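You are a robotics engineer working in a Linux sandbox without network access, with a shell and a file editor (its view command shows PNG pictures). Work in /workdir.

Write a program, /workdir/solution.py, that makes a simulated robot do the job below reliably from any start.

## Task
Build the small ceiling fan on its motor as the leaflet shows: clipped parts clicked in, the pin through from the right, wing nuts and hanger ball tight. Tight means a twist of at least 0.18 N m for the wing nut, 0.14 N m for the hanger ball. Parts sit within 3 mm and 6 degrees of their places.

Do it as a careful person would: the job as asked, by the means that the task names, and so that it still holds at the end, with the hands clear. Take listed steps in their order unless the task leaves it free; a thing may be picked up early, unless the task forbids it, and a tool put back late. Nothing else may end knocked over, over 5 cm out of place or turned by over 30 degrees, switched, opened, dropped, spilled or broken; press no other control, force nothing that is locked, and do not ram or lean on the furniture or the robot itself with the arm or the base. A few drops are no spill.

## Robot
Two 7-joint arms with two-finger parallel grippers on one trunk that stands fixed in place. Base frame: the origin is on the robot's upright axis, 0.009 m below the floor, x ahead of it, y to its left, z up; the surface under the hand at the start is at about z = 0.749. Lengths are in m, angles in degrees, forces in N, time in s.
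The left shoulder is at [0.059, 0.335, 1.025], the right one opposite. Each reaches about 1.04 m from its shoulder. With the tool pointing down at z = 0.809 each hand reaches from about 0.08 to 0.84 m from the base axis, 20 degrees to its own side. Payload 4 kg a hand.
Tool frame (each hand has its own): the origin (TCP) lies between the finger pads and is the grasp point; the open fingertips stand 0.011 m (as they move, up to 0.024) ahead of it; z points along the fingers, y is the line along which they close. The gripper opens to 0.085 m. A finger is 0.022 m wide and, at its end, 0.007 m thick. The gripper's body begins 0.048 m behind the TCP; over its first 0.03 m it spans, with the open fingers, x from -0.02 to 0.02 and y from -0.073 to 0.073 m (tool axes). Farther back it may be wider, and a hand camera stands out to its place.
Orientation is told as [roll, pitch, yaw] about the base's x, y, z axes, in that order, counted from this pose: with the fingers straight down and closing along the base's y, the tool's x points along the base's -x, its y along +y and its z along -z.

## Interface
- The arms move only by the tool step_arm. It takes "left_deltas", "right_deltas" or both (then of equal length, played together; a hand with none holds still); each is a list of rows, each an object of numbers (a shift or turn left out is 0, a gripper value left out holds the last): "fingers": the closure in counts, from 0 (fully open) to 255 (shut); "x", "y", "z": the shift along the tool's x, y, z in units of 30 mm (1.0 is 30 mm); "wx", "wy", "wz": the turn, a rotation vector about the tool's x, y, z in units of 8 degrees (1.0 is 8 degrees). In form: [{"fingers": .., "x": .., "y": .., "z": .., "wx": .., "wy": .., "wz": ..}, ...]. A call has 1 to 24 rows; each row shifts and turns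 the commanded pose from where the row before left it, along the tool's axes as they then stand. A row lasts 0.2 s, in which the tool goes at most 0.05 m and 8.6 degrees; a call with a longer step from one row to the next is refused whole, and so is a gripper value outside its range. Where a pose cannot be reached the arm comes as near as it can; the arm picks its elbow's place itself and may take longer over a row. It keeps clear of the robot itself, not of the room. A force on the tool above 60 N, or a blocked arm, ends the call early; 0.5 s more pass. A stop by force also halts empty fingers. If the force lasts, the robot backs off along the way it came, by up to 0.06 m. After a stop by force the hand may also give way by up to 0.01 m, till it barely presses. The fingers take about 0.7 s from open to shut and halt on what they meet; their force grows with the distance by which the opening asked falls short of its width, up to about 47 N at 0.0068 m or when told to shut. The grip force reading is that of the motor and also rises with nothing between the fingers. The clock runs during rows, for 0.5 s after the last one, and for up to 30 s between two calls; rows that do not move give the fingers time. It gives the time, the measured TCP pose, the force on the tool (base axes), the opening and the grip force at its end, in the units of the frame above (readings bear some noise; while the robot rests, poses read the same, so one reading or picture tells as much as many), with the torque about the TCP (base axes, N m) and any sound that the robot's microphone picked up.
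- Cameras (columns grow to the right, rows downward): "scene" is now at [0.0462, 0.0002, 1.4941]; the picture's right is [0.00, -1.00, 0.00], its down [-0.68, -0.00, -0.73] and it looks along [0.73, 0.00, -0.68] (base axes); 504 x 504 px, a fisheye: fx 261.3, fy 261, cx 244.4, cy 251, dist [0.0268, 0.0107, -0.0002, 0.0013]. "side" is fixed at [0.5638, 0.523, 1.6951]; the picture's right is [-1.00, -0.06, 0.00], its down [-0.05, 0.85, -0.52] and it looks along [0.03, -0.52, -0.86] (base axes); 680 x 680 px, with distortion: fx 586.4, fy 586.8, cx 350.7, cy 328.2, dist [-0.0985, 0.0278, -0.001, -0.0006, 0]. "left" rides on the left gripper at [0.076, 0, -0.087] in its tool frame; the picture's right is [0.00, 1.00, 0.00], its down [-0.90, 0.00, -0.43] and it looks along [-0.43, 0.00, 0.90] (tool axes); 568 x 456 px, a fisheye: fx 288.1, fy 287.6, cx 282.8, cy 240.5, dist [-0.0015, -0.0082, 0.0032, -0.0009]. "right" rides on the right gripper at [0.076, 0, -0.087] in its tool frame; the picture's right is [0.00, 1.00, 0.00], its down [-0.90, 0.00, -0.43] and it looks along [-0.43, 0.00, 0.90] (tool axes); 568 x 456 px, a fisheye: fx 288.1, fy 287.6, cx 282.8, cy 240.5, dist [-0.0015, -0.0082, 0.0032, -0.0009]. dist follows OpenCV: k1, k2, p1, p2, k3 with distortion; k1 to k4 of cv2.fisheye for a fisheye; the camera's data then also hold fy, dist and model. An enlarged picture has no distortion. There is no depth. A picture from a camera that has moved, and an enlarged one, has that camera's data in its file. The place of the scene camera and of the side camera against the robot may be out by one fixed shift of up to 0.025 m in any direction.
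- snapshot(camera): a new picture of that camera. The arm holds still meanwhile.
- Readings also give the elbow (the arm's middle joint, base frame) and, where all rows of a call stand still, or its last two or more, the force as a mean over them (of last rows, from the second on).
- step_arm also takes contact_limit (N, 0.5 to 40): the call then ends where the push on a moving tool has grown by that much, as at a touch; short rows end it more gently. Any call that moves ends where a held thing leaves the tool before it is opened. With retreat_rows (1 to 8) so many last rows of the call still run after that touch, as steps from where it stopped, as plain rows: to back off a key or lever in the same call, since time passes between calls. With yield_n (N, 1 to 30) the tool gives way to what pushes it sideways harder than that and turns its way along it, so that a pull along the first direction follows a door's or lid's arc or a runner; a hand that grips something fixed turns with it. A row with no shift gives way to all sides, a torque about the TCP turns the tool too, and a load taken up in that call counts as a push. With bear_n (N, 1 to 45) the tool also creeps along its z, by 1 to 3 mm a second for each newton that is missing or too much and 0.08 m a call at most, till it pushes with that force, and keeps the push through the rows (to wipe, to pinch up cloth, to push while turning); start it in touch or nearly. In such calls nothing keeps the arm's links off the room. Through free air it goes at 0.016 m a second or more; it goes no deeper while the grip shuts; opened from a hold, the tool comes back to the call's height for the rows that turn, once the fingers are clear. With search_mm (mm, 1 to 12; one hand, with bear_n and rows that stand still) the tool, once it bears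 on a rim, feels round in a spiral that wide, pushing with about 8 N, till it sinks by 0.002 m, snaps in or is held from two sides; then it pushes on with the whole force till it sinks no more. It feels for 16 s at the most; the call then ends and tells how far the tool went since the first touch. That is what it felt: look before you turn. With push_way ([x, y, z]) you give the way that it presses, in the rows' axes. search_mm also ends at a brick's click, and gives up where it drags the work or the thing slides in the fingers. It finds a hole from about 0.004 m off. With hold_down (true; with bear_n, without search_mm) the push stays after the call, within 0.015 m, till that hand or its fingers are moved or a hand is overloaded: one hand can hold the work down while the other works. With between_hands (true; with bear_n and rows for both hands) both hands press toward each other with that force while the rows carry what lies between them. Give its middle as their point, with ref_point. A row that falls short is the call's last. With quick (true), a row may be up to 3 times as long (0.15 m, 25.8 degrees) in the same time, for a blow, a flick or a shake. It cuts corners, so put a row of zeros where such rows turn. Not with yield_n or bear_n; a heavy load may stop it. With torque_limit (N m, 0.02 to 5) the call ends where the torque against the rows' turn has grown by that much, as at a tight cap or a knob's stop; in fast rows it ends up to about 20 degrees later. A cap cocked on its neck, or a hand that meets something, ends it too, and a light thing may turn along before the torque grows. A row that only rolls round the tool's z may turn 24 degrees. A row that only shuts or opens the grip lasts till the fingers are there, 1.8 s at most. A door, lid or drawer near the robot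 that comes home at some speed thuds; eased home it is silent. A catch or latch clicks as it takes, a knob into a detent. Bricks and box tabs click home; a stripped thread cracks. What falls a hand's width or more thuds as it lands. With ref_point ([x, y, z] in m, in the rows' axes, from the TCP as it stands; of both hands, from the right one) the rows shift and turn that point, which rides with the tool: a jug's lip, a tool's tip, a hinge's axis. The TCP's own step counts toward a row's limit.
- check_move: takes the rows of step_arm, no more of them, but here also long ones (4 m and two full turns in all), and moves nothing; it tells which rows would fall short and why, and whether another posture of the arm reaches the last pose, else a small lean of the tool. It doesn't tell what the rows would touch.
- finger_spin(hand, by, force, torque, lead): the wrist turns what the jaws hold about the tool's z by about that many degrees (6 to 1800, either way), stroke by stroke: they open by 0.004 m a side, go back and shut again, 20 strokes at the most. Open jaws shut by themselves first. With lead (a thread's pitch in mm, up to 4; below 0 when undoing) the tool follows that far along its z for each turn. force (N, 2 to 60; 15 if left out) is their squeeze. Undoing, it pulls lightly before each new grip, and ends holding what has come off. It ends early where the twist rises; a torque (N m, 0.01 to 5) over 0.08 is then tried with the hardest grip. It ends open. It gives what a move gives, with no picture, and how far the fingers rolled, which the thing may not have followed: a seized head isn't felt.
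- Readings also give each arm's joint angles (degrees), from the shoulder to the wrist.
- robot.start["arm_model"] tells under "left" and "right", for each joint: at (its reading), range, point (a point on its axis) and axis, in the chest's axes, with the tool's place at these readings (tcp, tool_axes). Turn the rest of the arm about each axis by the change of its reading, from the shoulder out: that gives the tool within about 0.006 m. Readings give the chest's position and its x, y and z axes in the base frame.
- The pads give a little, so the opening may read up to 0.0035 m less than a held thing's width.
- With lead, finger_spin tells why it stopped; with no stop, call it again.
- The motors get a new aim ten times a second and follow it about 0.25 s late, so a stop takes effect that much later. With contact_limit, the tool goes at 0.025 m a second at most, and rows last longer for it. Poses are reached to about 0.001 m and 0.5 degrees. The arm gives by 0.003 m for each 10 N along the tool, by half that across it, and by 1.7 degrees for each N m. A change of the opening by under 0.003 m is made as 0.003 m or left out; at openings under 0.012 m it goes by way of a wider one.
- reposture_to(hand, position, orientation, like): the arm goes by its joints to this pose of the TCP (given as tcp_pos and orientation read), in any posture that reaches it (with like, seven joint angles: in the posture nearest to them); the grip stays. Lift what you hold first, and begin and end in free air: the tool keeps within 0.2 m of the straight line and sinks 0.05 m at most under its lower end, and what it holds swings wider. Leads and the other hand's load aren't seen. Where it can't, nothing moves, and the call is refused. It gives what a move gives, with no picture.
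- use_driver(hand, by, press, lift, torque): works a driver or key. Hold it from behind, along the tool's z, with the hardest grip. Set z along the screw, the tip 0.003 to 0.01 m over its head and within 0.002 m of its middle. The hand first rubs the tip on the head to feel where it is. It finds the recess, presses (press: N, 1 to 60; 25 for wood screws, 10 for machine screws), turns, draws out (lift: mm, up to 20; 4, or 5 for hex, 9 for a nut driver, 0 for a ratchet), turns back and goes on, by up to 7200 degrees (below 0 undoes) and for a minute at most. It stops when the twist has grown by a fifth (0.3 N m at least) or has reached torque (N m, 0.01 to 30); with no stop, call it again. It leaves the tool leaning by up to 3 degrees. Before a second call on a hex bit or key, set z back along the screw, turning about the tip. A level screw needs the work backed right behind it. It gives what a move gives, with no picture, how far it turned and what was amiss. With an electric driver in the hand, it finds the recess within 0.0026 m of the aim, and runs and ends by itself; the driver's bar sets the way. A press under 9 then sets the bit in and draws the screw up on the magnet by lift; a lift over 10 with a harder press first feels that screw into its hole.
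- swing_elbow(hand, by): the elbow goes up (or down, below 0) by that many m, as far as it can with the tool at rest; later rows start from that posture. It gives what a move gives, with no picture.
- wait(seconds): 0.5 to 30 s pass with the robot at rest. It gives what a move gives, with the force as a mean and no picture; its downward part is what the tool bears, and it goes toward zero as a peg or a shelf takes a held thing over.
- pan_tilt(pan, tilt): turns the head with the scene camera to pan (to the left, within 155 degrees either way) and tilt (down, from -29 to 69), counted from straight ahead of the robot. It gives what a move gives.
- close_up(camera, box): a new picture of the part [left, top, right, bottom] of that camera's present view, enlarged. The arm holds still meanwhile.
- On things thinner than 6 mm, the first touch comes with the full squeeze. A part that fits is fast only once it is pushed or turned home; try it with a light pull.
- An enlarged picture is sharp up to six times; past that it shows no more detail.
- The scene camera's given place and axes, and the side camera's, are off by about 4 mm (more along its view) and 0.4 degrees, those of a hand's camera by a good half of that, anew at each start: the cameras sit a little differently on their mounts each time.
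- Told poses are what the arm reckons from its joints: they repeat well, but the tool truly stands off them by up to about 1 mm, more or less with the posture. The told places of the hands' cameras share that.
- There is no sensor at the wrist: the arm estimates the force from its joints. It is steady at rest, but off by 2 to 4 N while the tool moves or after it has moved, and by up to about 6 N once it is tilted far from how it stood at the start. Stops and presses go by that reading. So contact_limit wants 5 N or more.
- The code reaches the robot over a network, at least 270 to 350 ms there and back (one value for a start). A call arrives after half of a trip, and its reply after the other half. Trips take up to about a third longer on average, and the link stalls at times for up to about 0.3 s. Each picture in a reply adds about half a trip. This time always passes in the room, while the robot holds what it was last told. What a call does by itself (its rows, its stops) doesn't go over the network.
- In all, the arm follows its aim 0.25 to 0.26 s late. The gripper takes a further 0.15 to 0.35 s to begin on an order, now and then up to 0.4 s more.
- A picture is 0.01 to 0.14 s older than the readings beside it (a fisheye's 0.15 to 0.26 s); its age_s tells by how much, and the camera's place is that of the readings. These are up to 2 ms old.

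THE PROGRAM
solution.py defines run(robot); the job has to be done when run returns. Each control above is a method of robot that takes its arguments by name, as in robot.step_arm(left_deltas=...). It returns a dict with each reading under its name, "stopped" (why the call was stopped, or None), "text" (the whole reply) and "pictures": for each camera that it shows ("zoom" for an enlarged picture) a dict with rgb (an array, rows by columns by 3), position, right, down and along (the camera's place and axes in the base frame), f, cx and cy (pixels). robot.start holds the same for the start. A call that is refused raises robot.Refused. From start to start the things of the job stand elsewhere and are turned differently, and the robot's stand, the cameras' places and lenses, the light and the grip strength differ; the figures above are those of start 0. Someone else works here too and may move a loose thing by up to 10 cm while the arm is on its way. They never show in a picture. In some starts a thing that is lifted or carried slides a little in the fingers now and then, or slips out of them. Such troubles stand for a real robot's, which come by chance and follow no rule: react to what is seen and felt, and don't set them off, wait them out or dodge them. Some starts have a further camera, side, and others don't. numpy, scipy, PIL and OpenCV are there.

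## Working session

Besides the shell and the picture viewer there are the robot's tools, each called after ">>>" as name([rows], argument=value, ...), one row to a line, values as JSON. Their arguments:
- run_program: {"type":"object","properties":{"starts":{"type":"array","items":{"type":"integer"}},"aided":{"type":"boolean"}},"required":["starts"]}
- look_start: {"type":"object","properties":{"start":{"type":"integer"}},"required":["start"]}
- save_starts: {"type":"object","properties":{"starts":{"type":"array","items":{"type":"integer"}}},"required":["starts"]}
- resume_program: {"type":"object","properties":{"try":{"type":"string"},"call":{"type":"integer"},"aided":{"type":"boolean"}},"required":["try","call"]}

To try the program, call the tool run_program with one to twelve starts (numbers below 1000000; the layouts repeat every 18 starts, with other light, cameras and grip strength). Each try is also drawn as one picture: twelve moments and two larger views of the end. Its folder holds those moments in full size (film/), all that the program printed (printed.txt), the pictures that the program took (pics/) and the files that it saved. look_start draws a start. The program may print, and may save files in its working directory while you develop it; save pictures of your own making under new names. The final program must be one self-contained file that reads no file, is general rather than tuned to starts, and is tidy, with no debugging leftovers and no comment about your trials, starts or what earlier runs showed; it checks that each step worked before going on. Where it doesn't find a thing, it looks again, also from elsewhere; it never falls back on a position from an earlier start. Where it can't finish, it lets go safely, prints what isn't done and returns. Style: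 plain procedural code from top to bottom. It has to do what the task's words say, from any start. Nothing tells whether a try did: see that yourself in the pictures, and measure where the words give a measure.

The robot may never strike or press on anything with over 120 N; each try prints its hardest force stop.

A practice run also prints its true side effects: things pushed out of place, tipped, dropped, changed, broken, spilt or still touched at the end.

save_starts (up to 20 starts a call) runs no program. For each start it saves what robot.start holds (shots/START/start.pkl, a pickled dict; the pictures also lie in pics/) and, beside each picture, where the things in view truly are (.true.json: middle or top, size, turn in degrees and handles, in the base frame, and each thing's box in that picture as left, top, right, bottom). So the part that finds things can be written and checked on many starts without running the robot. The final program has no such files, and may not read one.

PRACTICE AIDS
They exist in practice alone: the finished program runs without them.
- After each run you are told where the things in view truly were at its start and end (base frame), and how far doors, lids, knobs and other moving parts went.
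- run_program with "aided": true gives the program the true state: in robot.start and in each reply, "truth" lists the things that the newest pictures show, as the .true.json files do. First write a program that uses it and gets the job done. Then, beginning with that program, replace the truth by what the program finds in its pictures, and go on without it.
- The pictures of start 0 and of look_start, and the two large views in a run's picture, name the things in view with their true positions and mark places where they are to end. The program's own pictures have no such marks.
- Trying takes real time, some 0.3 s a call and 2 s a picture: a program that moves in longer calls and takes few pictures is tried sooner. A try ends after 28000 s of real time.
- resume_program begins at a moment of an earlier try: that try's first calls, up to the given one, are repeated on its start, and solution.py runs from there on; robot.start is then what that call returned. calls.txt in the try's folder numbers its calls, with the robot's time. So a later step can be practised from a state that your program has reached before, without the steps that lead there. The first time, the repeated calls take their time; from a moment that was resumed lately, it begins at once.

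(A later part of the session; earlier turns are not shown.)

>>> run_program(starts=[1,2,3,4,5,6,8,10,11,12,14,17], aided=true)

```text
start 1: the program ran to its end; ended at 223 s after 99 calls; force stops 0; side effects: none; picture: runs/010_start1/film.png
truly, at the start (base frame, m): small blade middle [0.463, 0.28, 0.759], turned -87.0 degrees; blade clamp middle [0.748, -0.272, 0.764], turned -2.0 degrees; small blade middle [0.586, 0.309, 0.765], turned 88.0 degrees; blade clamp middle [0.746, -0.328, 0.764], turned -2.0 degrees; small blade middle [0.676, 0.305, 0.765], turned 88.0 degrees; blade clamp middle [0.743, -0.375, 0.764], turned 3.0 degrees; small blade middle [0.766, 0.301, 0.765], turned 88.0 degrees; blade clamp middle [0.741, -0.44, 0.764], turned -2.0 degrees; short downrod middle [0.593, -0.271, 0.815], turned -92.0 degrees; clevis pin middle [0.631, -0.428, 0.753], turned 165.0 degrees; yoke cover middle [0.436, -0.046, 0.775], turned 134.0 degrees; ceiling canopy middle [0.513, -0.508, 0.764], turned 47.0 degrees; wing nut middle [0.606, -0.153, 0.753], turned -172.0 degrees; wing nut middle [0.661, -0.219, 0.753], turned 136.0 degrees; wing nut middle [0.802, -0.397, 0.753], turned -84.0 degrees; wing nut middle [0.86, -0.39, 0.753], turned -163.0 degrees
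truly, at the end (base frame, m): small blade middle [0.463, 0.28, 0.759], turned -87.0 degrees; blade clamp middle [0.748, -0.272, 0.764], turned -2.0 degrees; small blade middle [0.586, 0.309, 0.765], turned 88.0 degrees; blade clamp middle [0.746, -0.328, 0.764], turned -2.0 degrees; small blade middle [0.676, 0.305, 0.765], turned 88.0 degrees; blade clamp middle [0.743, -0.375, 0.764], turned 3.0 degrees; small blade middle [0.766, 0.301, 0.765], turned 88.0 degrees; blade clamp middle [0.741, -0.44, 0.764], turned -2.0 degrees; short downrod middle [0.593, -0.271, 0.815], turned -92.0 degrees; clevis pin middle [0.631, -0.428, 0.753], turned 165.0 degrees; yoke cover middle [0.436, -0.046, 0.775], turned 134.0 degrees; ceiling canopy middle [0.513, -0.508, 0.764], turned 47.0 degrees; wing nut middle [0.606, -0.153, 0.753], turned -172.0 degrees; wing nut middle [0.661, -0.219, 0.753], turned 136.0 degrees; wing nut middle [0.802, -0.397, 0.753], turned -84.0 degrees; wing nut middle [0.86, -0.39, 0.753], turned -163.0 degrees

start 2: the program ran to its end; ended at 210 s after 98 calls; force stops 0; side effects: none; picture: runs/010_start2/film.png
truly, at the start (base frame, m): small blade middle [0.486, 0.409, 0.763], turned 88.0 degrees; blade clamp middle [0.744, -0.178, 0.762], turned -1.0 degrees; small blade middle [0.576, 0.406, 0.763], turned 88.0 degrees; blade clamp middle [0.734, -0.234, 0.762], turned 3.0 degrees; small blade middle [0.619, 0.252, 0.75], turned -2.0 degrees; blade clamp middle [0.735, -0.286, 0.762], turned -2.0 degrees; small blade middle [0.837, 0.4, 0.751], turned 56.0 degrees; blade clamp middle [0.737, -0.354, 0.762], turned -4.0 degrees; short downrod middle [0.584, -0.174, 0.813], turned -92.0 degrees; clevis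 pin middle [0.64, -0.197, 0.751], turned 74.0 degrees; yoke cover middle [0.477, -0.191, 0.773], turned -74.0 degrees; ceiling canopy middle [0.471, -0.348, 0.762], turned -35.0 degrees; wing nut middle [0.762, 0.041, 0.752], turned -177.0 degrees; wing nut middle [0.666, -0.184, 0.752], turned 146.0 degrees; wing nut middle [0.643, -0.265, 0.752], turned -91.0 degrees; wing nut middle [0.661, -0.383, 0.754], turned 15.0 degrees
truly, at the end (base frame, m): small blade middle [0.486, 0.409, 0.763], turned 88.0 degrees; blade clamp middle [0.744, -0.178, 0.762], turned -1.0 degrees; small blade middle [0.576, 0.406, 0.763], turned 88.0 degrees; blade clamp middle [0.734, -0.234, 0.762], turned 3.0 degrees; small blade middle [0.619, 0.252, 0.75], turned -2.0 degrees; blade clamp middle [0.735, -0.286, 0.762], turned -2.0 degrees; small blade middle [0.837, 0.4, 0.751], turned 56.0 degrees; blade clamp middle [0.737, -0.354, 0.762], turned -4.0 degrees; short downrod middle [0.584, -0.174, 0.813], turned -92.0 degrees; clevis pin middle [0.64, -0.197, 0.751], turned 74.0 degrees; yoke cover middle [0.477, -0.191, 0.773], turned -74.0 degrees; ceiling canopy middle [0.471, -0.348, 0.762], turned -35.0 degrees; wing nut middle [0.762, 0.041, 0.752], turned -177.0 degrees; wing nut middle [0.666, -0.184, 0.752], turned 146.0 degrees; wing nut middle [0.643, -0.265, 0.752], turned -91.0 degrees; wing nut middle [0.661, -0.383, 0.754], turned 15.0 degrees

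start 3: the program ran to its end; ended at 221 s after 98 calls; force stops 0; side effects: none; picture: runs/010_start3/film.png
truly, at the start (base frame, m): small blade middle [0.502, 0.152, 0.759], turned -84.0 degrees; blade clamp middle [0.76, -0.393, 0.765], turned -12.0 degrees; small blade middle [0.632, 0.194, 0.766], turned 84.0 degrees; blade clamp middle [0.753, -0.435, 0.765], turned -4.0 degrees; small blade middle [0.722, 0.185, 0.766], turned 84.0 degrees; blade clamp middle [0.75, -0.5, 0.765], turned -9.0 degrees; small blade middle [0.848, 0.2, 0.76], turned 71.0 degrees; blade clamp middle [0.744, -0.563, 0.765], turned -6.0 degrees; short downrod middle [0.605, -0.385, 0.816], turned -96.0 degrees; clevis pin middle [0.671, -0.44, 0.754], turned 117.0 degrees; yoke cover middle [0.513, -0.405, 0.776], turned -102.0 degrees; ceiling canopy middle [0.466, -0.559, 0.765], turned -127.0 degrees; wing nut middle [0.652, -0.303, 0.754], turned -79.0 degrees; wing nut middle [0.679, -0.422, 0.754], turned -66.0 degrees; wing nut middle [0.663, -0.519, 0.757], turned -4.0 degrees; wing nut middle [0.608, -0.546, 0.754], turned -9.0 degrees
truly, at the end (base frame, m): small blade middle [0.502, 0.152, 0.759], turned -84.0 degrees; blade clamp middle [0.76, -0.393, 0.765], turned -12.0 degrees; small blade middle [0.632, 0.194, 0.766], turned 84.0 degrees; blade clamp middle [0.753, -0.435, 0.765], turned -4.0 degrees; small blade middle [0.722, 0.185, 0.766], turned 84.0 degrees; blade clamp middle [0.75, -0.5, 0.765], turned -9.0 degrees; small blade middle [0.848, 0.2, 0.76], turned 71.0 degrees; blade clamp middle [0.744, -0.563, 0.765], turned -6.0 degrees; short downrod middle [0.605, -0.385, 0.816], turned -96.0 degrees; clevis pin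 middle [0.671, -0.44, 0.754], turned 117.0 degrees; yoke cover middle [0.513, -0.405, 0.776], turned -102.0 degrees; ceiling canopy middle [0.466, -0.559, 0.765], turned -127.0 degrees; wing nut middle [0.652, -0.303, 0.754], turned -79.0 degrees; wing nut middle [0.679, -0.422, 0.754], turned -66.0 degrees; wing nut middle [0.663, -0.519, 0.757], turned -4.0 degrees; wing nut middle [0.608, -0.546, 0.754], turned -9.0 degrees

start 4: the program ran to its end; ended at 214 s after 98 calls; force stops 0; side effects: none; picture: runs/010_start4/film.png
truly, at the start (base frame, m): small blade middle [0.437, 0.331, 0.75], turned -88.0 degrees; blade clamp middle [0.764, -0.227, 0.758], turned -8.0 degrees; small blade middle [0.569, 0.347, 0.759], turned 91.0 degrees; blade clamp middle [0.769, -0.275, 0.758], turned 5.0 degrees; small blade middle [0.715, 0.191, 0.749], turned 7.0 degrees; blade clamp middle [0.77, -0.342, 0.758], turned -3.0 degrees; small blade middle [0.661, 0.398, 0.759], turned -94.0 degrees; blade clamp middle [0.768, -0.388, 0.758], turned -4.0 degrees; short downrod middle [0.61, -0.231, 0.809], turned -89.0 degrees; clevis pin middle [0.623, -0.28, 0.753], turned 103.0 degrees; yoke cover middle [0.494, -0.22, 0.769], turned 175.0 degrees; ceiling canopy middle [0.493, -0.383, 0.758], turned -52.0 degrees; wing nut middle [0.644, -0.179, 0.75], turned 17.0 degrees; wing nut middle [0.693, -0.239, 0.75], turned 37.0 degrees; wing nut middle [0.705, -0.367, 0.748], turned 138.0 degrees; wing nut middle [0.749, -0.445, 0.748], turned -52.0 degrees
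truly, at the end (base frame, m): small blade middle [0.437, 0.331, 0.75], turned -88.0 degrees; blade clamp middle [0.764, -0.227, 0.758], turned -8.0 degrees; small blade middle [0.569, 0.347, 0.759], turned 91.0 degrees; blade clamp middle [0.769, -0.275, 0.758], turned 5.0 degrees; small blade middle [0.715, 0.191, 0.749], turned 7.0 degrees; blade clamp middle [0.77, -0.342, 0.758], turned -3.0 degrees; small blade middle [0.661, 0.398, 0.759], turned -94.0 degrees; blade clamp middle [0.768, -0.388, 0.758], turned -4.0 degrees; short downrod middle [0.61, -0.231, 0.809], turned -89.0 degrees; clevis pin middle [0.623, -0.28, 0.753], turned 103.0 degrees; yoke cover middle [0.494, -0.22, 0.769], turned 175.0 degrees; ceiling canopy middle [0.493, -0.383, 0.758], turned -52.0 degrees; wing nut middle [0.644, -0.179, 0.75], turned 17.0 degrees; wing nut middle [0.693, -0.239, 0.75], turned 37.0 degrees; wing nut middle [0.705, -0.367, 0.748], turned 138.0 degrees; wing nut middle [0.749, -0.445, 0.748], turned -52.0 degrees

start 5: the program ran to its end; ended at 219 s after 99 calls; force stops 0; side effects: none; picture: runs/010_start5/film.png
truly, at the start (base frame, m): small blade middle [0.514, 0.287, 0.756], turned 89.0 degrees; blade clamp middle [0.78, -0.291, 0.755], turned -1.0 degrees; small blade middle [0.604, 0.286, 0.756], turned 89.0 degrees; blade clamp middle [0.779, -0.352, 0.755], turned 5.0 degrees; small blade middle [0.694, 0.285, 0.756], turned 89.0 degrees; blade clamp middle [0.777, -0.4, 0.755], turned -7.0 degrees; small blade middle [0.822, 0.228, 0.749], turned 112.0 degrees; blade clamp middle [0.778, -0.459, 0.755], turned -1.0 degrees; short downrod middle [0.625, -0.293, 0.806], turned -91.0 degrees; clevis pin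 middle [0.648, -0.345, 0.748], turned 146.0 degrees; yoke cover middle [0.496, -0.229, 0.766], turned 3.0 degrees; ceiling canopy middle [0.532, -0.361, 0.755], turned 16.0 degrees; wing nut middle [0.71, -0.304, 0.745], turned 167.0 degrees; wing nut middle [0.706, -0.389, 0.745], turned 136.0 degrees; wing nut middle [0.652, -0.484, 0.745], turned -134.0 degrees; wing nut middle [0.887, -0.367, 0.745], turned 31.0 degrees
truly, at the end (base frame, m): small blade middle [0.514, 0.287, 0.756], turned 89.0 degrees; blade clamp middle [0.78, -0.291, 0.755], turned -1.0 degrees; small blade middle [0.604, 0.286, 0.756], turned 89.0 degrees; blade clamp middle [0.779, -0.352, 0.755], turned 5.0 degrees; small blade middle [0.694, 0.285, 0.756], turned 89.0 degrees; blade clamp middle [0.777, -0.4, 0.755], turned -7.0 degrees; small blade middle [0.822, 0.228, 0.749], turned 112.0 degrees; blade clamp middle [0.778, -0.459, 0.755], turned -1.0 degrees; short downrod middle [0.625, -0.293, 0.806], turned -91.0 degrees; clevis pin middle [0.648, -0.345, 0.748], turned 146.0 degrees; yoke cover middle [0.496, -0.229, 0.766], turned 3.0 degrees; ceiling canopy middle [0.532, -0.361, 0.755], turned 16.0 degrees; wing nut middle [0.71, -0.304, 0.745], turned 167.0 degrees; wing nut middle [0.706, -0.389, 0.745], turned 136.0 degrees; wing nut middle [0.652, -0.484, 0.745], turned -134.0 degrees; wing nut middle [0.887, -0.367, 0.745], turned 31.0 degrees

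start 6: the program ran to its end; ended at 220 s after 99 calls; force stops 0; side effects: none; picture: runs/010_start6/film.png
truly, at the start (base frame, m): small blade middle [0.508, 0.301, 0.745], turned -73.0 degrees; blade clamp middle [0.774, -0.216, 0.749], turned -4.0 degrees; small blade middle [0.634, 0.37, 0.751], turned 86.0 degrees; blade clamp middle [0.774, -0.29, 0.749], turned -3.0 degrees; small blade middle [0.724, 0.363, 0.751], turned 86.0 degrees; blade clamp middle [0.766, -0.329, 0.749], turned -8.0 degrees; small blade middle [0.909, 0.395, 0.737], turned 145.0 degrees; blade clamp middle [0.761, -0.384, 0.749], turned -4.0 degrees; short downrod middle [0.619, -0.209, 0.801], turned -94.0 degrees; clevis pin middle [0.709, -0.154, 0.739], turned -109.0 degrees; yoke cover middle [0.487, -0.178, 0.76], turned 105.0 degrees; ceiling canopy middle [0.501, -0.322, 0.749], turned 94.0 degrees; wing nut middle [0.87, -0.21, 0.739], turned -171.0 degrees; wing nut middle [0.816, -0.168, 0.741], turned -6.0 degrees; wing nut middle [0.68, -0.353, 0.739], turned -5.0 degrees; wing nut middle [0.804, -0.444, 0.739], turned -97.0 degrees
truly, at the end (base frame, m): small blade middle [0.508, 0.301, 0.745], turned -73.0 degrees; blade clamp middle [0.774, -0.216, 0.749], turned -4.0 degrees; small blade middle [0.634, 0.37, 0.751], turned 86.0 degrees; blade clamp middle [0.774, -0.29, 0.749], turned -3.0 degrees; small blade middle [0.724, 0.363, 0.751], turned 86.0 degrees; blade clamp middle [0.766, -0.329, 0.749], turned -8.0 degrees; small blade middle [0.909, 0.395, 0.737], turned 145.0 degrees; blade clamp middle [0.761, -0.384, 0.749], turned -4.0 degrees; short downrod middle [0.619, -0.209, 0.801], turned -94.0 degrees; clevis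 pin middle [0.709, -0.154, 0.739], turned -109.0 degrees; yoke cover middle [0.487, -0.178, 0.76], turned 105.0 degrees; ceiling canopy middle [0.501, -0.322, 0.749], turned 94.0 degrees; wing nut middle [0.87, -0.21, 0.739], turned -171.0 degrees; wing nut middle [0.816, -0.168, 0.741], turned -6.0 degrees; wing nut middle [0.68, -0.353, 0.739], turned -5.0 degrees; wing nut middle [0.804, -0.444, 0.739], turned -97.0 degrees

start 8: the program ran to its end; ended at 216 s after 98 calls; force stops 0; side effects: none; picture: runs/010_start8/film.png
truly, at the start (base frame, m): small blade middle [0.474, 0.142, 0.759], turned -101.0 degrees; blade clamp middle [0.735, -0.31, 0.762], turned -7.0 degrees; small blade middle [0.666, 0.1, 0.75], turned 0.0 degrees; blade clamp middle [0.728, -0.365, 0.762], turned -7.0 degrees; small blade middle [0.707, 0.271, 0.764], turned 83.0 degrees; blade clamp middle [0.722, -0.421, 0.762], turned -7.0 degrees; small blade middle [0.848, 0.321, 0.751], turned -62.0 degrees; blade clamp middle [0.715, -0.477, 0.762], turned -7.0 degrees; short downrod middle [0.58, -0.297, 0.814], turned -97.0 degrees; clevis pin middle [0.504, -0.23, 0.752], turned -128.0 degrees; yoke cover middle [0.46, -0.346, 0.773], turned 53.0 degrees; ceiling canopy middle [0.447, -0.577, 0.762], turned 93.0 degrees; wing nut middle [0.668, -0.187, 0.754], turned -26.0 degrees; wing nut middle [0.637, -0.326, 0.754], turned 1.0 degrees; wing nut middle [0.788, -0.418, 0.752], turned 59.0 degrees; wing nut middle [0.798, -0.484, 0.752], turned 136.0 degrees
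truly, at the end (base frame, m): small blade middle [0.474, 0.142, 0.759], turned -101.0 degrees; blade clamp middle [0.735, -0.31, 0.762], turned -7.0 degrees; small blade middle [0.666, 0.1, 0.75], turned 0.0 degrees; blade clamp middle [0.728, -0.365, 0.762], turned -7.0 degrees; small blade middle [0.707, 0.271, 0.764], turned 83.0 degrees; blade clamp middle [0.722, -0.421, 0.762], turned -7.0 degrees; small blade middle [0.848, 0.321, 0.751], turned -62.0 degrees; blade clamp middle [0.715, -0.477, 0.762], turned -7.0 degrees; short downrod middle [0.58, -0.297, 0.814], turned -97.0 degrees; clevis pin middle [0.504, -0.23, 0.752], turned -128.0 degrees; yoke cover middle [0.46, -0.346, 0.773], turned 53.0 degrees; ceiling canopy middle [0.447, -0.577, 0.762], turned 93.0 degrees; wing nut middle [0.668, -0.187, 0.754], turned -26.0 degrees; wing nut middle [0.637, -0.326, 0.754], turned 1.0 degrees; wing nut middle [0.788, -0.418, 0.752], turned 59.0 degrees; wing nut middle [0.798, -0.484, 0.752], turned 136.0 degrees

start 10: the program ran to its end; ended at 191 s after 100 calls; force stops 0; side effects: none; picture: runs/010_start10/film.png
truly, at the start (base frame, m): small blade middle [0.643, -0.187, 0.763], turned 41.0 degrees; blade clamp middle [0.391, -0.772, 0.761], turned -49.0 degrees; small blade middle [0.702, -0.255, 0.763], turned 41.0 degrees; blade clamp middle [0.342, -0.812, 0.761], turned -40.0 degrees; small blade middle [0.761, -0.323, 0.763], turned 41.0 degrees; blade clamp middle [0.303, -0.848, 0.761], turned -56.0 degrees; small blade middle [0.82, -0.391, 0.763], turned 41.0 degrees; blade clamp middle [0.264, -0.882, 0.761], turned -49.0 degrees; short downrod middle [0.285, -0.658, 0.813], turned -139.0 degrees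; clevis pin middle [0.262, -0.51, 0.751], turned -111.0 degrees; yoke cover middle [0.188, -0.597, 0.772], turned -140.0 degrees; ceiling canopy middle [0.022, -0.769, 0.761], turned -53.0 degrees; wing nut middle [0.315, -0.706, 0.751], turned 28.0 degrees; wing nut middle [0.454, -0.767, 0.753], turned -60.0 degrees; wing nut middle [0.212, -0.802, 0.753], turned -62.0 degrees; wing nut middle [0.073, -0.84, 0.751], turned -73.0 degrees
truly, at the end (base frame, m): small blade middle [0.643, -0.187, 0.763], turned 41.0 degrees; blade clamp middle [0.391, -0.772, 0.761], turned -49.0 degrees; small blade middle [0.702, -0.255, 0.763], turned 41.0 degrees; blade clamp middle [0.342, -0.812, 0.761], turned -40.0 degrees; small blade middle [0.761, -0.323, 0.763], turned 41.0 degrees; blade clamp middle [0.303, -0.848, 0.761], turned -56.0 degrees; small blade middle [0.82, -0.391, 0.763], turned 41.0 degrees; blade clamp middle [0.264, -0.882, 0.761], turned -49.0 degrees; short downrod middle [0.285, -0.658, 0.813], turned -139.0 degrees; clevis pin middle [0.262, -0.51, 0.751], turned -111.0 degrees; yoke cover middle [0.188, -0.597, 0.772], turned -140.0 degrees; ceiling canopy middle [0.022, -0.769, 0.761], turned -53.0 degrees; wing nut middle [0.315, -0.706, 0.751], turned 28.0 degrees; wing nut middle [0.454, -0.767, 0.753], turned -60.0 degrees; wing nut middle [0.212, -0.802, 0.753], turned -62.0 degrees; wing nut middle [0.073, -0.84, 0.751], turned -73.0 degrees

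start 11: the program ran to its end; ended at 198 s after 113 calls; force stops 0; side effects: none; picture: runs/010_start11/film.png
truly, at the start (base frame, m): small blade middle [0.533, 0.272, 0.762], turned 88.0 degrees; blade clamp middle [0.79, -0.313, 0.761], turned 2.0 degrees; small blade middle [0.556, 0.125, 0.748], turned -1.0 degrees; blade clamp middle [0.782, -0.37, 0.761], turned -4.0 degrees; small blade middle [0.713, 0.265, 0.762], turned 88.0 degrees; blade clamp middle [0.785, -0.436, 0.761], turned -2.0 degrees; small blade middle [0.849, 0.182, 0.749], turned 73.0 degrees; blade clamp middle [0.782, -0.48, 0.761], turned -2.0 degrees; short downrod middle [0.632, -0.311, 0.812], turned -92.0 degrees; clevis pin middle [0.609, -0.378, 0.756], turned -77.0 degrees; yoke cover middle [0.538, -0.278, 0.772], turned 169.0 degrees; ceiling canopy middle [0.883, -0.5, 0.761], turned -11.0 degrees; wing nut middle [0.766, -0.235, 0.75], turned -163.0 degrees; wing nut middle [0.698, -0.325, 0.75], turned 127.0 degrees; wing nut middle [0.722, -0.443, 0.75], turned 127.0 degrees; wing nut middle [0.662, -0.491, 0.75], turned 172.0 degrees
truly, at the end (base frame, m): small blade middle [0.533, 0.272, 0.762], turned 88.0 degrees; blade clamp middle [0.79, -0.313, 0.761], turned 2.0 degrees; small blade middle [0.556, 0.125, 0.748], turned -1.0 degrees; blade clamp middle [0.782, -0.37, 0.761], turned -4.0 degrees; small blade middle [0.713, 0.265, 0.762], turned 88.0 degrees; blade clamp middle [0.785, -0.436, 0.761], turned -2.0 degrees; small blade middle [0.849, 0.182, 0.749], turned 73.0 degrees; blade clamp middle [0.782, -0.48, 0.761], turned -2.0 degrees; short downrod middle [0.632, -0.311, 0.812], turned -92.0 degrees; clevis pin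 middle [0.609, -0.378, 0.756], turned -77.0 degrees; yoke cover middle [0.538, -0.278, 0.772], turned 169.0 degrees; ceiling canopy middle [0.883, -0.5, 0.761], turned -11.0 degrees; wing nut middle [0.766, -0.235, 0.75], turned -163.0 degrees; wing nut middle [0.698, -0.325, 0.75], turned 127.0 degrees; wing nut middle [0.722, -0.443, 0.75], turned 127.0 degrees; wing nut middle [0.662, -0.491, 0.75], turned 172.0 degrees

start 12: the program ran to its end; ended at 213 s after 97 calls; force stops 0; side effects: none; picture: runs/010_start12/film.png
truly, at the start (base frame, m): small blade middle [0.498, 0.401, 0.759], turned -92.0 degrees; blade clamp middle [0.766, -0.208, 0.767], turned -10.0 degrees; small blade middle [0.717, 0.412, 0.768], turned -81.0 degrees; blade clamp middle [0.762, -0.27, 0.767], turned -4.0 degrees; small blade middle [0.639, 0.198, 0.756], turned 176.0 degrees; blade clamp middle [0.762, -0.323, 0.767], turned -5.0 degrees; small blade middle [0.856, 0.219, 0.759], turned 73.0 degrees; blade clamp middle [0.754, -0.388, 0.767], turned -6.0 degrees; short downrod middle [0.611, -0.207, 0.818], turned -94.0 degrees; clevis pin middle [0.592, -0.165, 0.756], turned -175.0 degrees; yoke cover middle [0.484, -0.189, 0.778], turned -107.0 degrees; ceiling canopy middle [0.474, -0.308, 0.767], turned -91.0 degrees; wing nut middle [0.683, -0.131, 0.756], turned 57.0 degrees; wing nut middle [0.79, -0.154, 0.756], turned 76.0 degrees; wing nut middle [0.683, -0.343, 0.759], turned -33.0 degrees; wing nut middle [0.688, -0.398, 0.756], turned 29.0 degrees
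truly, at the end (base frame, m): small blade middle [0.498, 0.401, 0.759], turned -92.0 degrees; blade clamp middle [0.766, -0.208, 0.767], turned -10.0 degrees; small blade middle [0.717, 0.412, 0.768], turned -81.0 degrees; blade clamp middle [0.762, -0.27, 0.767], turned -4.0 degrees; small blade middle [0.639, 0.198, 0.756], turned 176.0 degrees; blade clamp middle [0.762, -0.323, 0.767], turned -5.0 degrees; small blade middle [0.856, 0.219, 0.759], turned 73.0 degrees; blade clamp middle [0.754, -0.388, 0.767], turned -6.0 degrees; short downrod middle [0.611, -0.207, 0.818], turned -94.0 degrees; clevis pin middle [0.592, -0.165, 0.756], turned -175.0 degrees; yoke cover middle [0.484, -0.189, 0.778], turned -107.0 degrees; ceiling canopy middle [0.474, -0.308, 0.767], turned -91.0 degrees; wing nut middle [0.683, -0.131, 0.756], turned 57.0 degrees; wing nut middle [0.79, -0.154, 0.756], turned 76.0 degrees; wing nut middle [0.683, -0.343, 0.759], turned -33.0 degrees; wing nut middle [0.688, -0.398, 0.756], turned 29.0 degrees

start 14: the program ran to its end; ended at 210 s after 97 calls; force stops 0; side effects: none; picture: runs/010_start14/film.png
truly, at the start (base frame, m): small blade middle [0.493, 0.35, 0.751], turned 79.0 degrees; blade clamp middle [0.763, -0.286, 0.761], turned 0.0 degrees; small blade middle [0.62, 0.294, 0.763], turned 86.0 degrees; blade clamp middle [0.763, -0.347, 0.761], turned -4.0 degrees; small blade middle [0.663, 0.11, 0.749], turned 175.0 degrees; blade clamp middle [0.757, -0.412, 0.761], turned -12.0 degrees; small blade middle [0.811, 0.25, 0.757], turned -173.0 degrees; blade clamp middle [0.755, -0.458, 0.761], turned -4.0 degrees; short downrod middle [0.611, -0.285, 0.813], turned -94.0 degrees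; clevis pin middle [0.491, -0.269, 0.751], turned 12.0 degrees; yoke cover middle [0.461, -0.169, 0.772], turned -33.0 degrees; ceiling canopy middle [0.486, -0.485, 0.761], turned 13.0 degrees; wing nut middle [0.753, -0.231, 0.751], turned 32.0 degrees; wing nut middle [0.663, -0.304, 0.751], turned 158.0 degrees; wing nut middle [0.691, -0.365, 0.751], turned -70.0 degrees; wing nut middle [0.654, -0.485, 0.751], turned -93.0 degrees
truly, at the end (base frame, m): small blade middle [0.493, 0.35, 0.751], turned 79.0 degrees; blade clamp middle [0.763, -0.286, 0.761], turned 0.0 degrees; small blade middle [0.62, 0.294, 0.763], turned 86.0 degrees; blade clamp middle [0.763, -0.347, 0.761], turned -4.0 degrees; small blade middle [0.663, 0.11, 0.749], turned 175.0 degrees; blade clamp middle [0.757, -0.412, 0.761], turned -12.0 degrees; small blade middle [0.811, 0.25, 0.757], turned -173.0 degrees; blade clamp middle [0.755, -0.458, 0.761], turned -4.0 degrees; short downrod middle [0.611, -0.285, 0.813], turned -94.0 degrees; clevis pin middle [0.491, -0.269, 0.751], turned 12.0 degrees; yoke cover middle [0.461, -0.169, 0.772], turned -33.0 degrees; ceiling canopy middle [0.486, -0.485, 0.761], turned 13.0 degrees; wing nut middle [0.753, -0.231, 0.751], turned 32.0 degrees; wing nut middle [0.663, -0.304, 0.751], turned 158.0 degrees; wing nut middle [0.691, -0.365, 0.751], turned -70.0 degrees; wing nut middle [0.654, -0.485, 0.751], turned -93.0 degrees

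start 17: the program ran to its end; ended at 218 s after 99 calls; force stops 0; side effects: none; picture: runs/010_start17/film.png
truly, at the start (base frame, m): small blade middle [0.522, 0.276, 0.75], turned 84.0 degrees; blade clamp middle [0.728, -0.327, 0.748], turned -9.0 degrees; small blade middle [0.611, 0.265, 0.75], turned 84.0 degrees; blade clamp middle [0.724, -0.381, 0.748], turned -6.0 degrees; small blade middle [0.767, 0.144, 0.746], turned -2.0 degrees; blade clamp middle [0.718, -0.437, 0.748], turned -6.0 degrees; small blade middle [0.879, 0.238, 0.736], turned -8.0 degrees; blade clamp middle [0.712, -0.493, 0.748], turned -6.0 degrees; short downrod middle [0.576, -0.313, 0.8], turned -96.0 degrees; clevis pin middle [0.557, -0.357, 0.744], turned 135.0 degrees; yoke cover middle [0.436, -0.323, 0.759], turned 134.0 degrees; ceiling canopy middle [0.512, -0.6, 0.748], turned 161.0 degrees; wing nut middle [0.669, -0.261, 0.738], turned -174.0 degrees; wing nut middle [0.664, -0.378, 0.738], turned -43.0 degrees; wing nut middle [0.65, -0.328, 0.738], turned -40.0 degrees; wing nut middle [0.594, -0.459, 0.738], turned 50.0 degrees
truly, at the end (base frame, m): small blade middle [0.522, 0.276, 0.75], turned 84.0 degrees; blade clamp middle [0.728, -0.327, 0.748], turned -9.0 degrees; small blade middle [0.611, 0.265, 0.75], turned 84.0 degrees; blade clamp middle [0.724, -0.381, 0.748], turned -6.0 degrees; small blade middle [0.767, 0.144, 0.746], turned -2.0 degrees; blade clamp middle [0.718, -0.437, 0.748], turned -6.0 degrees; small blade middle [0.879, 0.238, 0.736], turned -8.0 degrees; blade clamp middle [0.712, -0.493, 0.748], turned -6.0 degrees; short downrod middle [0.576, -0.313, 0.8], turned -96.0 degrees; clevis pin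 middle [0.557, -0.357, 0.744], turned 135.0 degrees; yoke cover middle [0.436, -0.323, 0.759], turned 134.0 degrees; ceiling canopy middle [0.512, -0.6, 0.748], turned 161.0 degrees; wing nut middle [0.669, -0.261, 0.738], turned -174.0 degrees; wing nut middle [0.664, -0.378, 0.738], turned -43.0 degrees; wing nut middle [0.65, -0.328, 0.738], turned -40.0 degrees; wing nut middle [0.594, -0.459, 0.738], turned 50.0 degrees
```

```bash
cd /workdir; for d in $(ls -d runs/* | tail -12); do echo $d; grep '[a-z0-9]' $d/printed.txt | cut -c1-150; done
```

```text
runs/010_start1
0 [634.54 -25.11 795.  ] -3.000000000000018 0.6852311491966248
[636.74 -28.24 799.23] 0.8191602230072021 0.5870318432784503
right [637.66 -27.83 799.63] -2.2739532129799063 [-0.1  -0.99 -0.49] [0.02 0.03 0.09] 0.5372787363360282
left [637.8  -28.07 799.82] -2.3037337209130184 [-0.05  0.23 -1.18] [-0.06  0.13  0.02] 0.5100018264032742
runs/010_start10
0 [0. 0. 0.] -90.00000000000001 0.0
-40 [ 490.78 -543.34  795.  ] -48.00000000000001 0.6537094712257385
[ 491.08 -524.1   796.63] 0.835500180721283 0.5320579147295855
right [ 492.99 -523.77  797.37] -49.00549206868167 [-0.22 -1.52 -1.12] [ 0.05 -0.19  0.07] 0.4999634970149571
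left [ 492.77 -524.38  797.88] -49.01023195272155 [ 2.09 -1.03 -0.55] [0.15 0.12 0.06] 0.44509474780132696
runs/010_start11
0 [ 520.94 -262.54  795.  ] -69.00000000000001 0.2670779824256897
-40 [ 513.7  -267.43  795.  ] -66.00000000000001 0.25460192561149597
40 [0. 0. 0.] 90.0 0.0
mv right [-21.6  -58.11 170.66] err [ 189.1  -430.49  582.64] 155.43 [-1.7  0.5  0.8] [-114.   76.  -83.  144.   78.   66. -161.] 
[-0.58  0.89  7.26] 0.0 0.03628634900965827
mv right [-80.48 -12.74 182.02] err [ 246.98 -474.76  570.88] 38.87 [-2.5 -0.7  0.5] [-114.   76.  -83.  145.   79.   66. -162.] 
mv right [ 79.33  14.52 182.02] err [  87.17 -502.02  570.88] 144.56 [-2.4 -0.6  0.4] [-114.   76.  -83.  145.   79.   66. -162.] 
mv right [ -12.08 -122.71  154.58] err [ 178.58 -364.79  598.32] 141.79 [-2.3 -0.6  0.4] [-114.   76.  -83.  145.   79.   66. -162.] 
right [-6.46  7.43 -3.35] -87.76916326501004 [ 0.18 -0.19 -0.44] [0.09 0.13 0.09] 0.028101206839102118
mv right [-431.47   20.38  240.74] err [ 597.97 -507.88  512.16] 118.42 [-2.4 -0.6  0.6] [-114.   76.  -83.  145.   79.   66. -162.] 
mv right [-440.06 -182.82  275.08] err [ 606.56 -304.68  477.82] 61.87 [-2.5 -0.7  0.5] [-114.   76.  -83.  145.   79.   66. -162.] 
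mv right [-175.19  141.41  260.34] err [ 341.69 -628.91  492.56] 108.72 [-2.4 -0.7  0.5] [-114.   76.  -83.  145.   79.   66. -162.] 
mv right [ -99.74 -236.48  240.78] err [ 266.24 -251.02  512.12] 104.11 [-2.4 -0.7  0.5] [-114.   76.  -83.  145.   79.   66. -162.] 
mv left [ 34.38  54.07 167.31] err [148.62 415.83 580.69] 113.63 [-1.2  1.6  0.3] [-47.  36.   3. 144.  -8.  13. -59.] 
mv left [ 73.05  -8.33 171.41] err [109.75 476.63 575.39] 126.79 [-1.6  0.9  0.5] [-47.  36.   3. 144.  -8.  12. -59.] 
mv left [-85.97  23.2  171.41] err [268.77 445.3  575.39] 58.49 [-1.3  1.   0.8] [-47.  36.   3. 144.  -8.  12. -59.] 
mv left [ 48.37 118.8  143.97] err [134.43 349.7  602.83] 127.77 [-1.5  1.   0.6] [-47.  36.   3. 144.  -8.  12. -59.] 
left [-5.39  8.79 -0.63] -88.61991500035938 [-0.   -0.    0.03] [0.04 0.02 0.  ] 0.00636267077483008
mv left [119.67 206.42 243.59] err [ 63.13 262.08 503.21] 153.02 [-1.5  0.8  0.7] [-47.  36.   3. 144.  -8.  12. -59.] 
mv left [ 133.35 -190.96  263.12] err [ 49.45 659.46 483.68] 161.31 [-1.4  1.1  0.6] [-47.  36.   3. 144.  -8.  12. -59.] 
mv left [307.33 131.11 243.65] err [-124.53  337.39  503.15] 126.28 [-1.3  1.2  0.6] [-47.  36.   3. 144.  -8.  12. -59.] 
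mv left [ 341.28 -141.35  249.88] err [-158.48  609.85  496.92] 132.63 [-1.4  1.   0.6] [-47.  36.   3. 144.  -8.  12. -59.] 
runs/010_start12
0 [681.91  38.34 795.  ] -3.000000000000018 0.6998803615570068
mv right [654.99  22.15 973.83] err [ 2.81 -2.95 -1.23] 0.31 [-0.3 -0.5  0.4] [ 22.  40. -16.  70.  15.  46.  -9.] 
[665.73  35.   801.52] 0.829986035823822 0.6012601986238719
right [664.48  34.13 802.85] -4.5341675248331175 [ 0.04  2.03 -1.13] [ 0.1  -0.01 -0.13] 0.57595761464581
left [665.1   34.23 802.39] -4.463443491250248 [ 1.49  1.33 -0.42] [-0.12 -0.15 -0.19] 0.5172985413494723
runs/010_start14
0 [651.73 -46.84 795.  ] -3.000000000000018 0.6745511293411255
[661.78 -43.18 797.01] 0.8506513833999634 0.6300218298904853
right [663.16 -42.88 797.16] -3.692583393261462 [-0.59 -1.95 -0.16] [-0.12  0.24  0.09] 0.572909339957138
left [663.02 -43.59 797.39] -3.8618604677238726 [0.89 1.98 1.68] [ 0.04 -0.15 -0.26] 0.5652855914240742
runs/010_start17
0 [613.91 -66.9  795.  ] -6.00000000000001 0.6607488989830017
[637.66 -74.89 780.43] 0.8229733109474182 0.555983980932448
right [637.9  -74.53 785.47] -6.629761268314614 [ 0.97  0.07 -4.73] [ 0.04 -0.23  0.05] 0.5355086943260386
left [638.42 -73.75 784.58] -6.632507748768129 [ 0.1   0.92 -1.51] [-0.24  0.14 -0.12] 0.5442525911883228
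mv left [ 258.57  681.6  1040.  ] err [ 1.73  0.7  -3.7 ] 0.30 [ 0.   0.8 -1.1] [-79.  16. -24.  91.   6.  74.  -6.] 
runs/010_start2
0 [605.02  65.97 795.  ] -3.000000000000018 0.7239006757736206
[628.58  73.03 801.66] 0.8065677881240845 0.5903440467953867
right [627.95  70.31 797.43] -2.0730225380691696 [1.83 1.06 4.18] [-0.2  -0.08  0.16] 0.561210628969531
left [627.75  70.43 797.78] -2.0424634013481135 [-1.89 -2.51  7.79] [ 0.16 -0.21  0.14] 0.5740305073841412
runs/010_start3
0 [ 656.54 -158.13  795.  ] -6.00000000000001 0.6746127605438232
[ 665.5  -143.05  801.81] 0.889659583568573 0.6240881642651297
right [ 664.3  -145.19  800.55] -5.631742802528253 [1.43 2.43 1.13] [0.15 0.08 0.05] 0.589129948946918
left [ 664.35 -145.1   800.23] -5.565051798104916 [-0.52  2.15  1.69] [-0.01  0.15  0.19] 0.5195887048138706
runs/010_start4
0 [626.14  21.61 795.  ] 0.0 0.5774073600769043
[639.95  14.34 793.72] 0.8064227104187012 0.5932732295290915
right [640.62  13.82 793.27] 1.0502806715336017 [ 0.73 -0.45  0.43] [-0.04 -0.05 -0.06] 0.5643455085611471
left [640.15  13.41 793.75] 1.0712710502138159 [ 0.24  3.13 -3.6 ] [-0.04 -0.06 -0.1 ] 0.5314395633609484
runs/010_start5
0 [654.09 -64.21 795.  ] 0.0 0.7005618214607239
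[666.67 -49.28 787.39] 0.8636116981506348 0.6214609916233753
right [662.99 -48.45 790.39] -0.8229488348799094 [-1.76  3.21 -3.09] [ 0.06 -0.17  0.22] 0.5940094365312577
left [663.68 -49.13 791.01] -0.8628192290871269 [ 0.6  -1.18  0.76] [0.26 0.12 0.07] 0.5660832232904573
runs/010_start6
0 [663.12  34.92 795.  ] -6.00000000000001 0.6791769862174988
[672.15  31.6  788.95] 0.7975838780403137 0.6332447857930166
right [672.02  32.17 785.03] -4.435187693615391 [ 0.15 -1.37  3.56] [-0.2  -0.13 -0.23] 0.5877513897066498
left [673.04  32.11 784.91] -4.397287510706937 [1.72 0.29 0.41] [-0.15  0.04  0.2 ] 0.48494581699325096
mv left [ 257.1   681.01 1040.  ] err [2.8  2.59 1.6 ] 0.30 [ 2.3 -0.4 -0.8] [-90.  19. -40.  90.  12.  76. -11.] 
runs/010_start8
0 [635.91 -42.13 795.  ] -6.00000000000001 0.718839704990387
[643.29 -57.86 800.81] 0.8496049046516418 0.6170671444936343
right [643.04 -57.71 798.57] -6.743626193254219 [0.43 0.21 2.43] [-0.03 -0.13 -0.02] 0.5821690415943754
mv right [643.15 -84.45 959.47] err [  2.05 -31.25  -7.17] 26.80 [-1.2 -0.1  0.3] [175. -66.  93.  61.  76.  99.  22.] 
left [643.45 -57.24 798.4 ] -6.724370679311446 [ 1.66  0.56 -0.07] [ 0.07 -0.07 -0.04] 0.5266568429536647
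```

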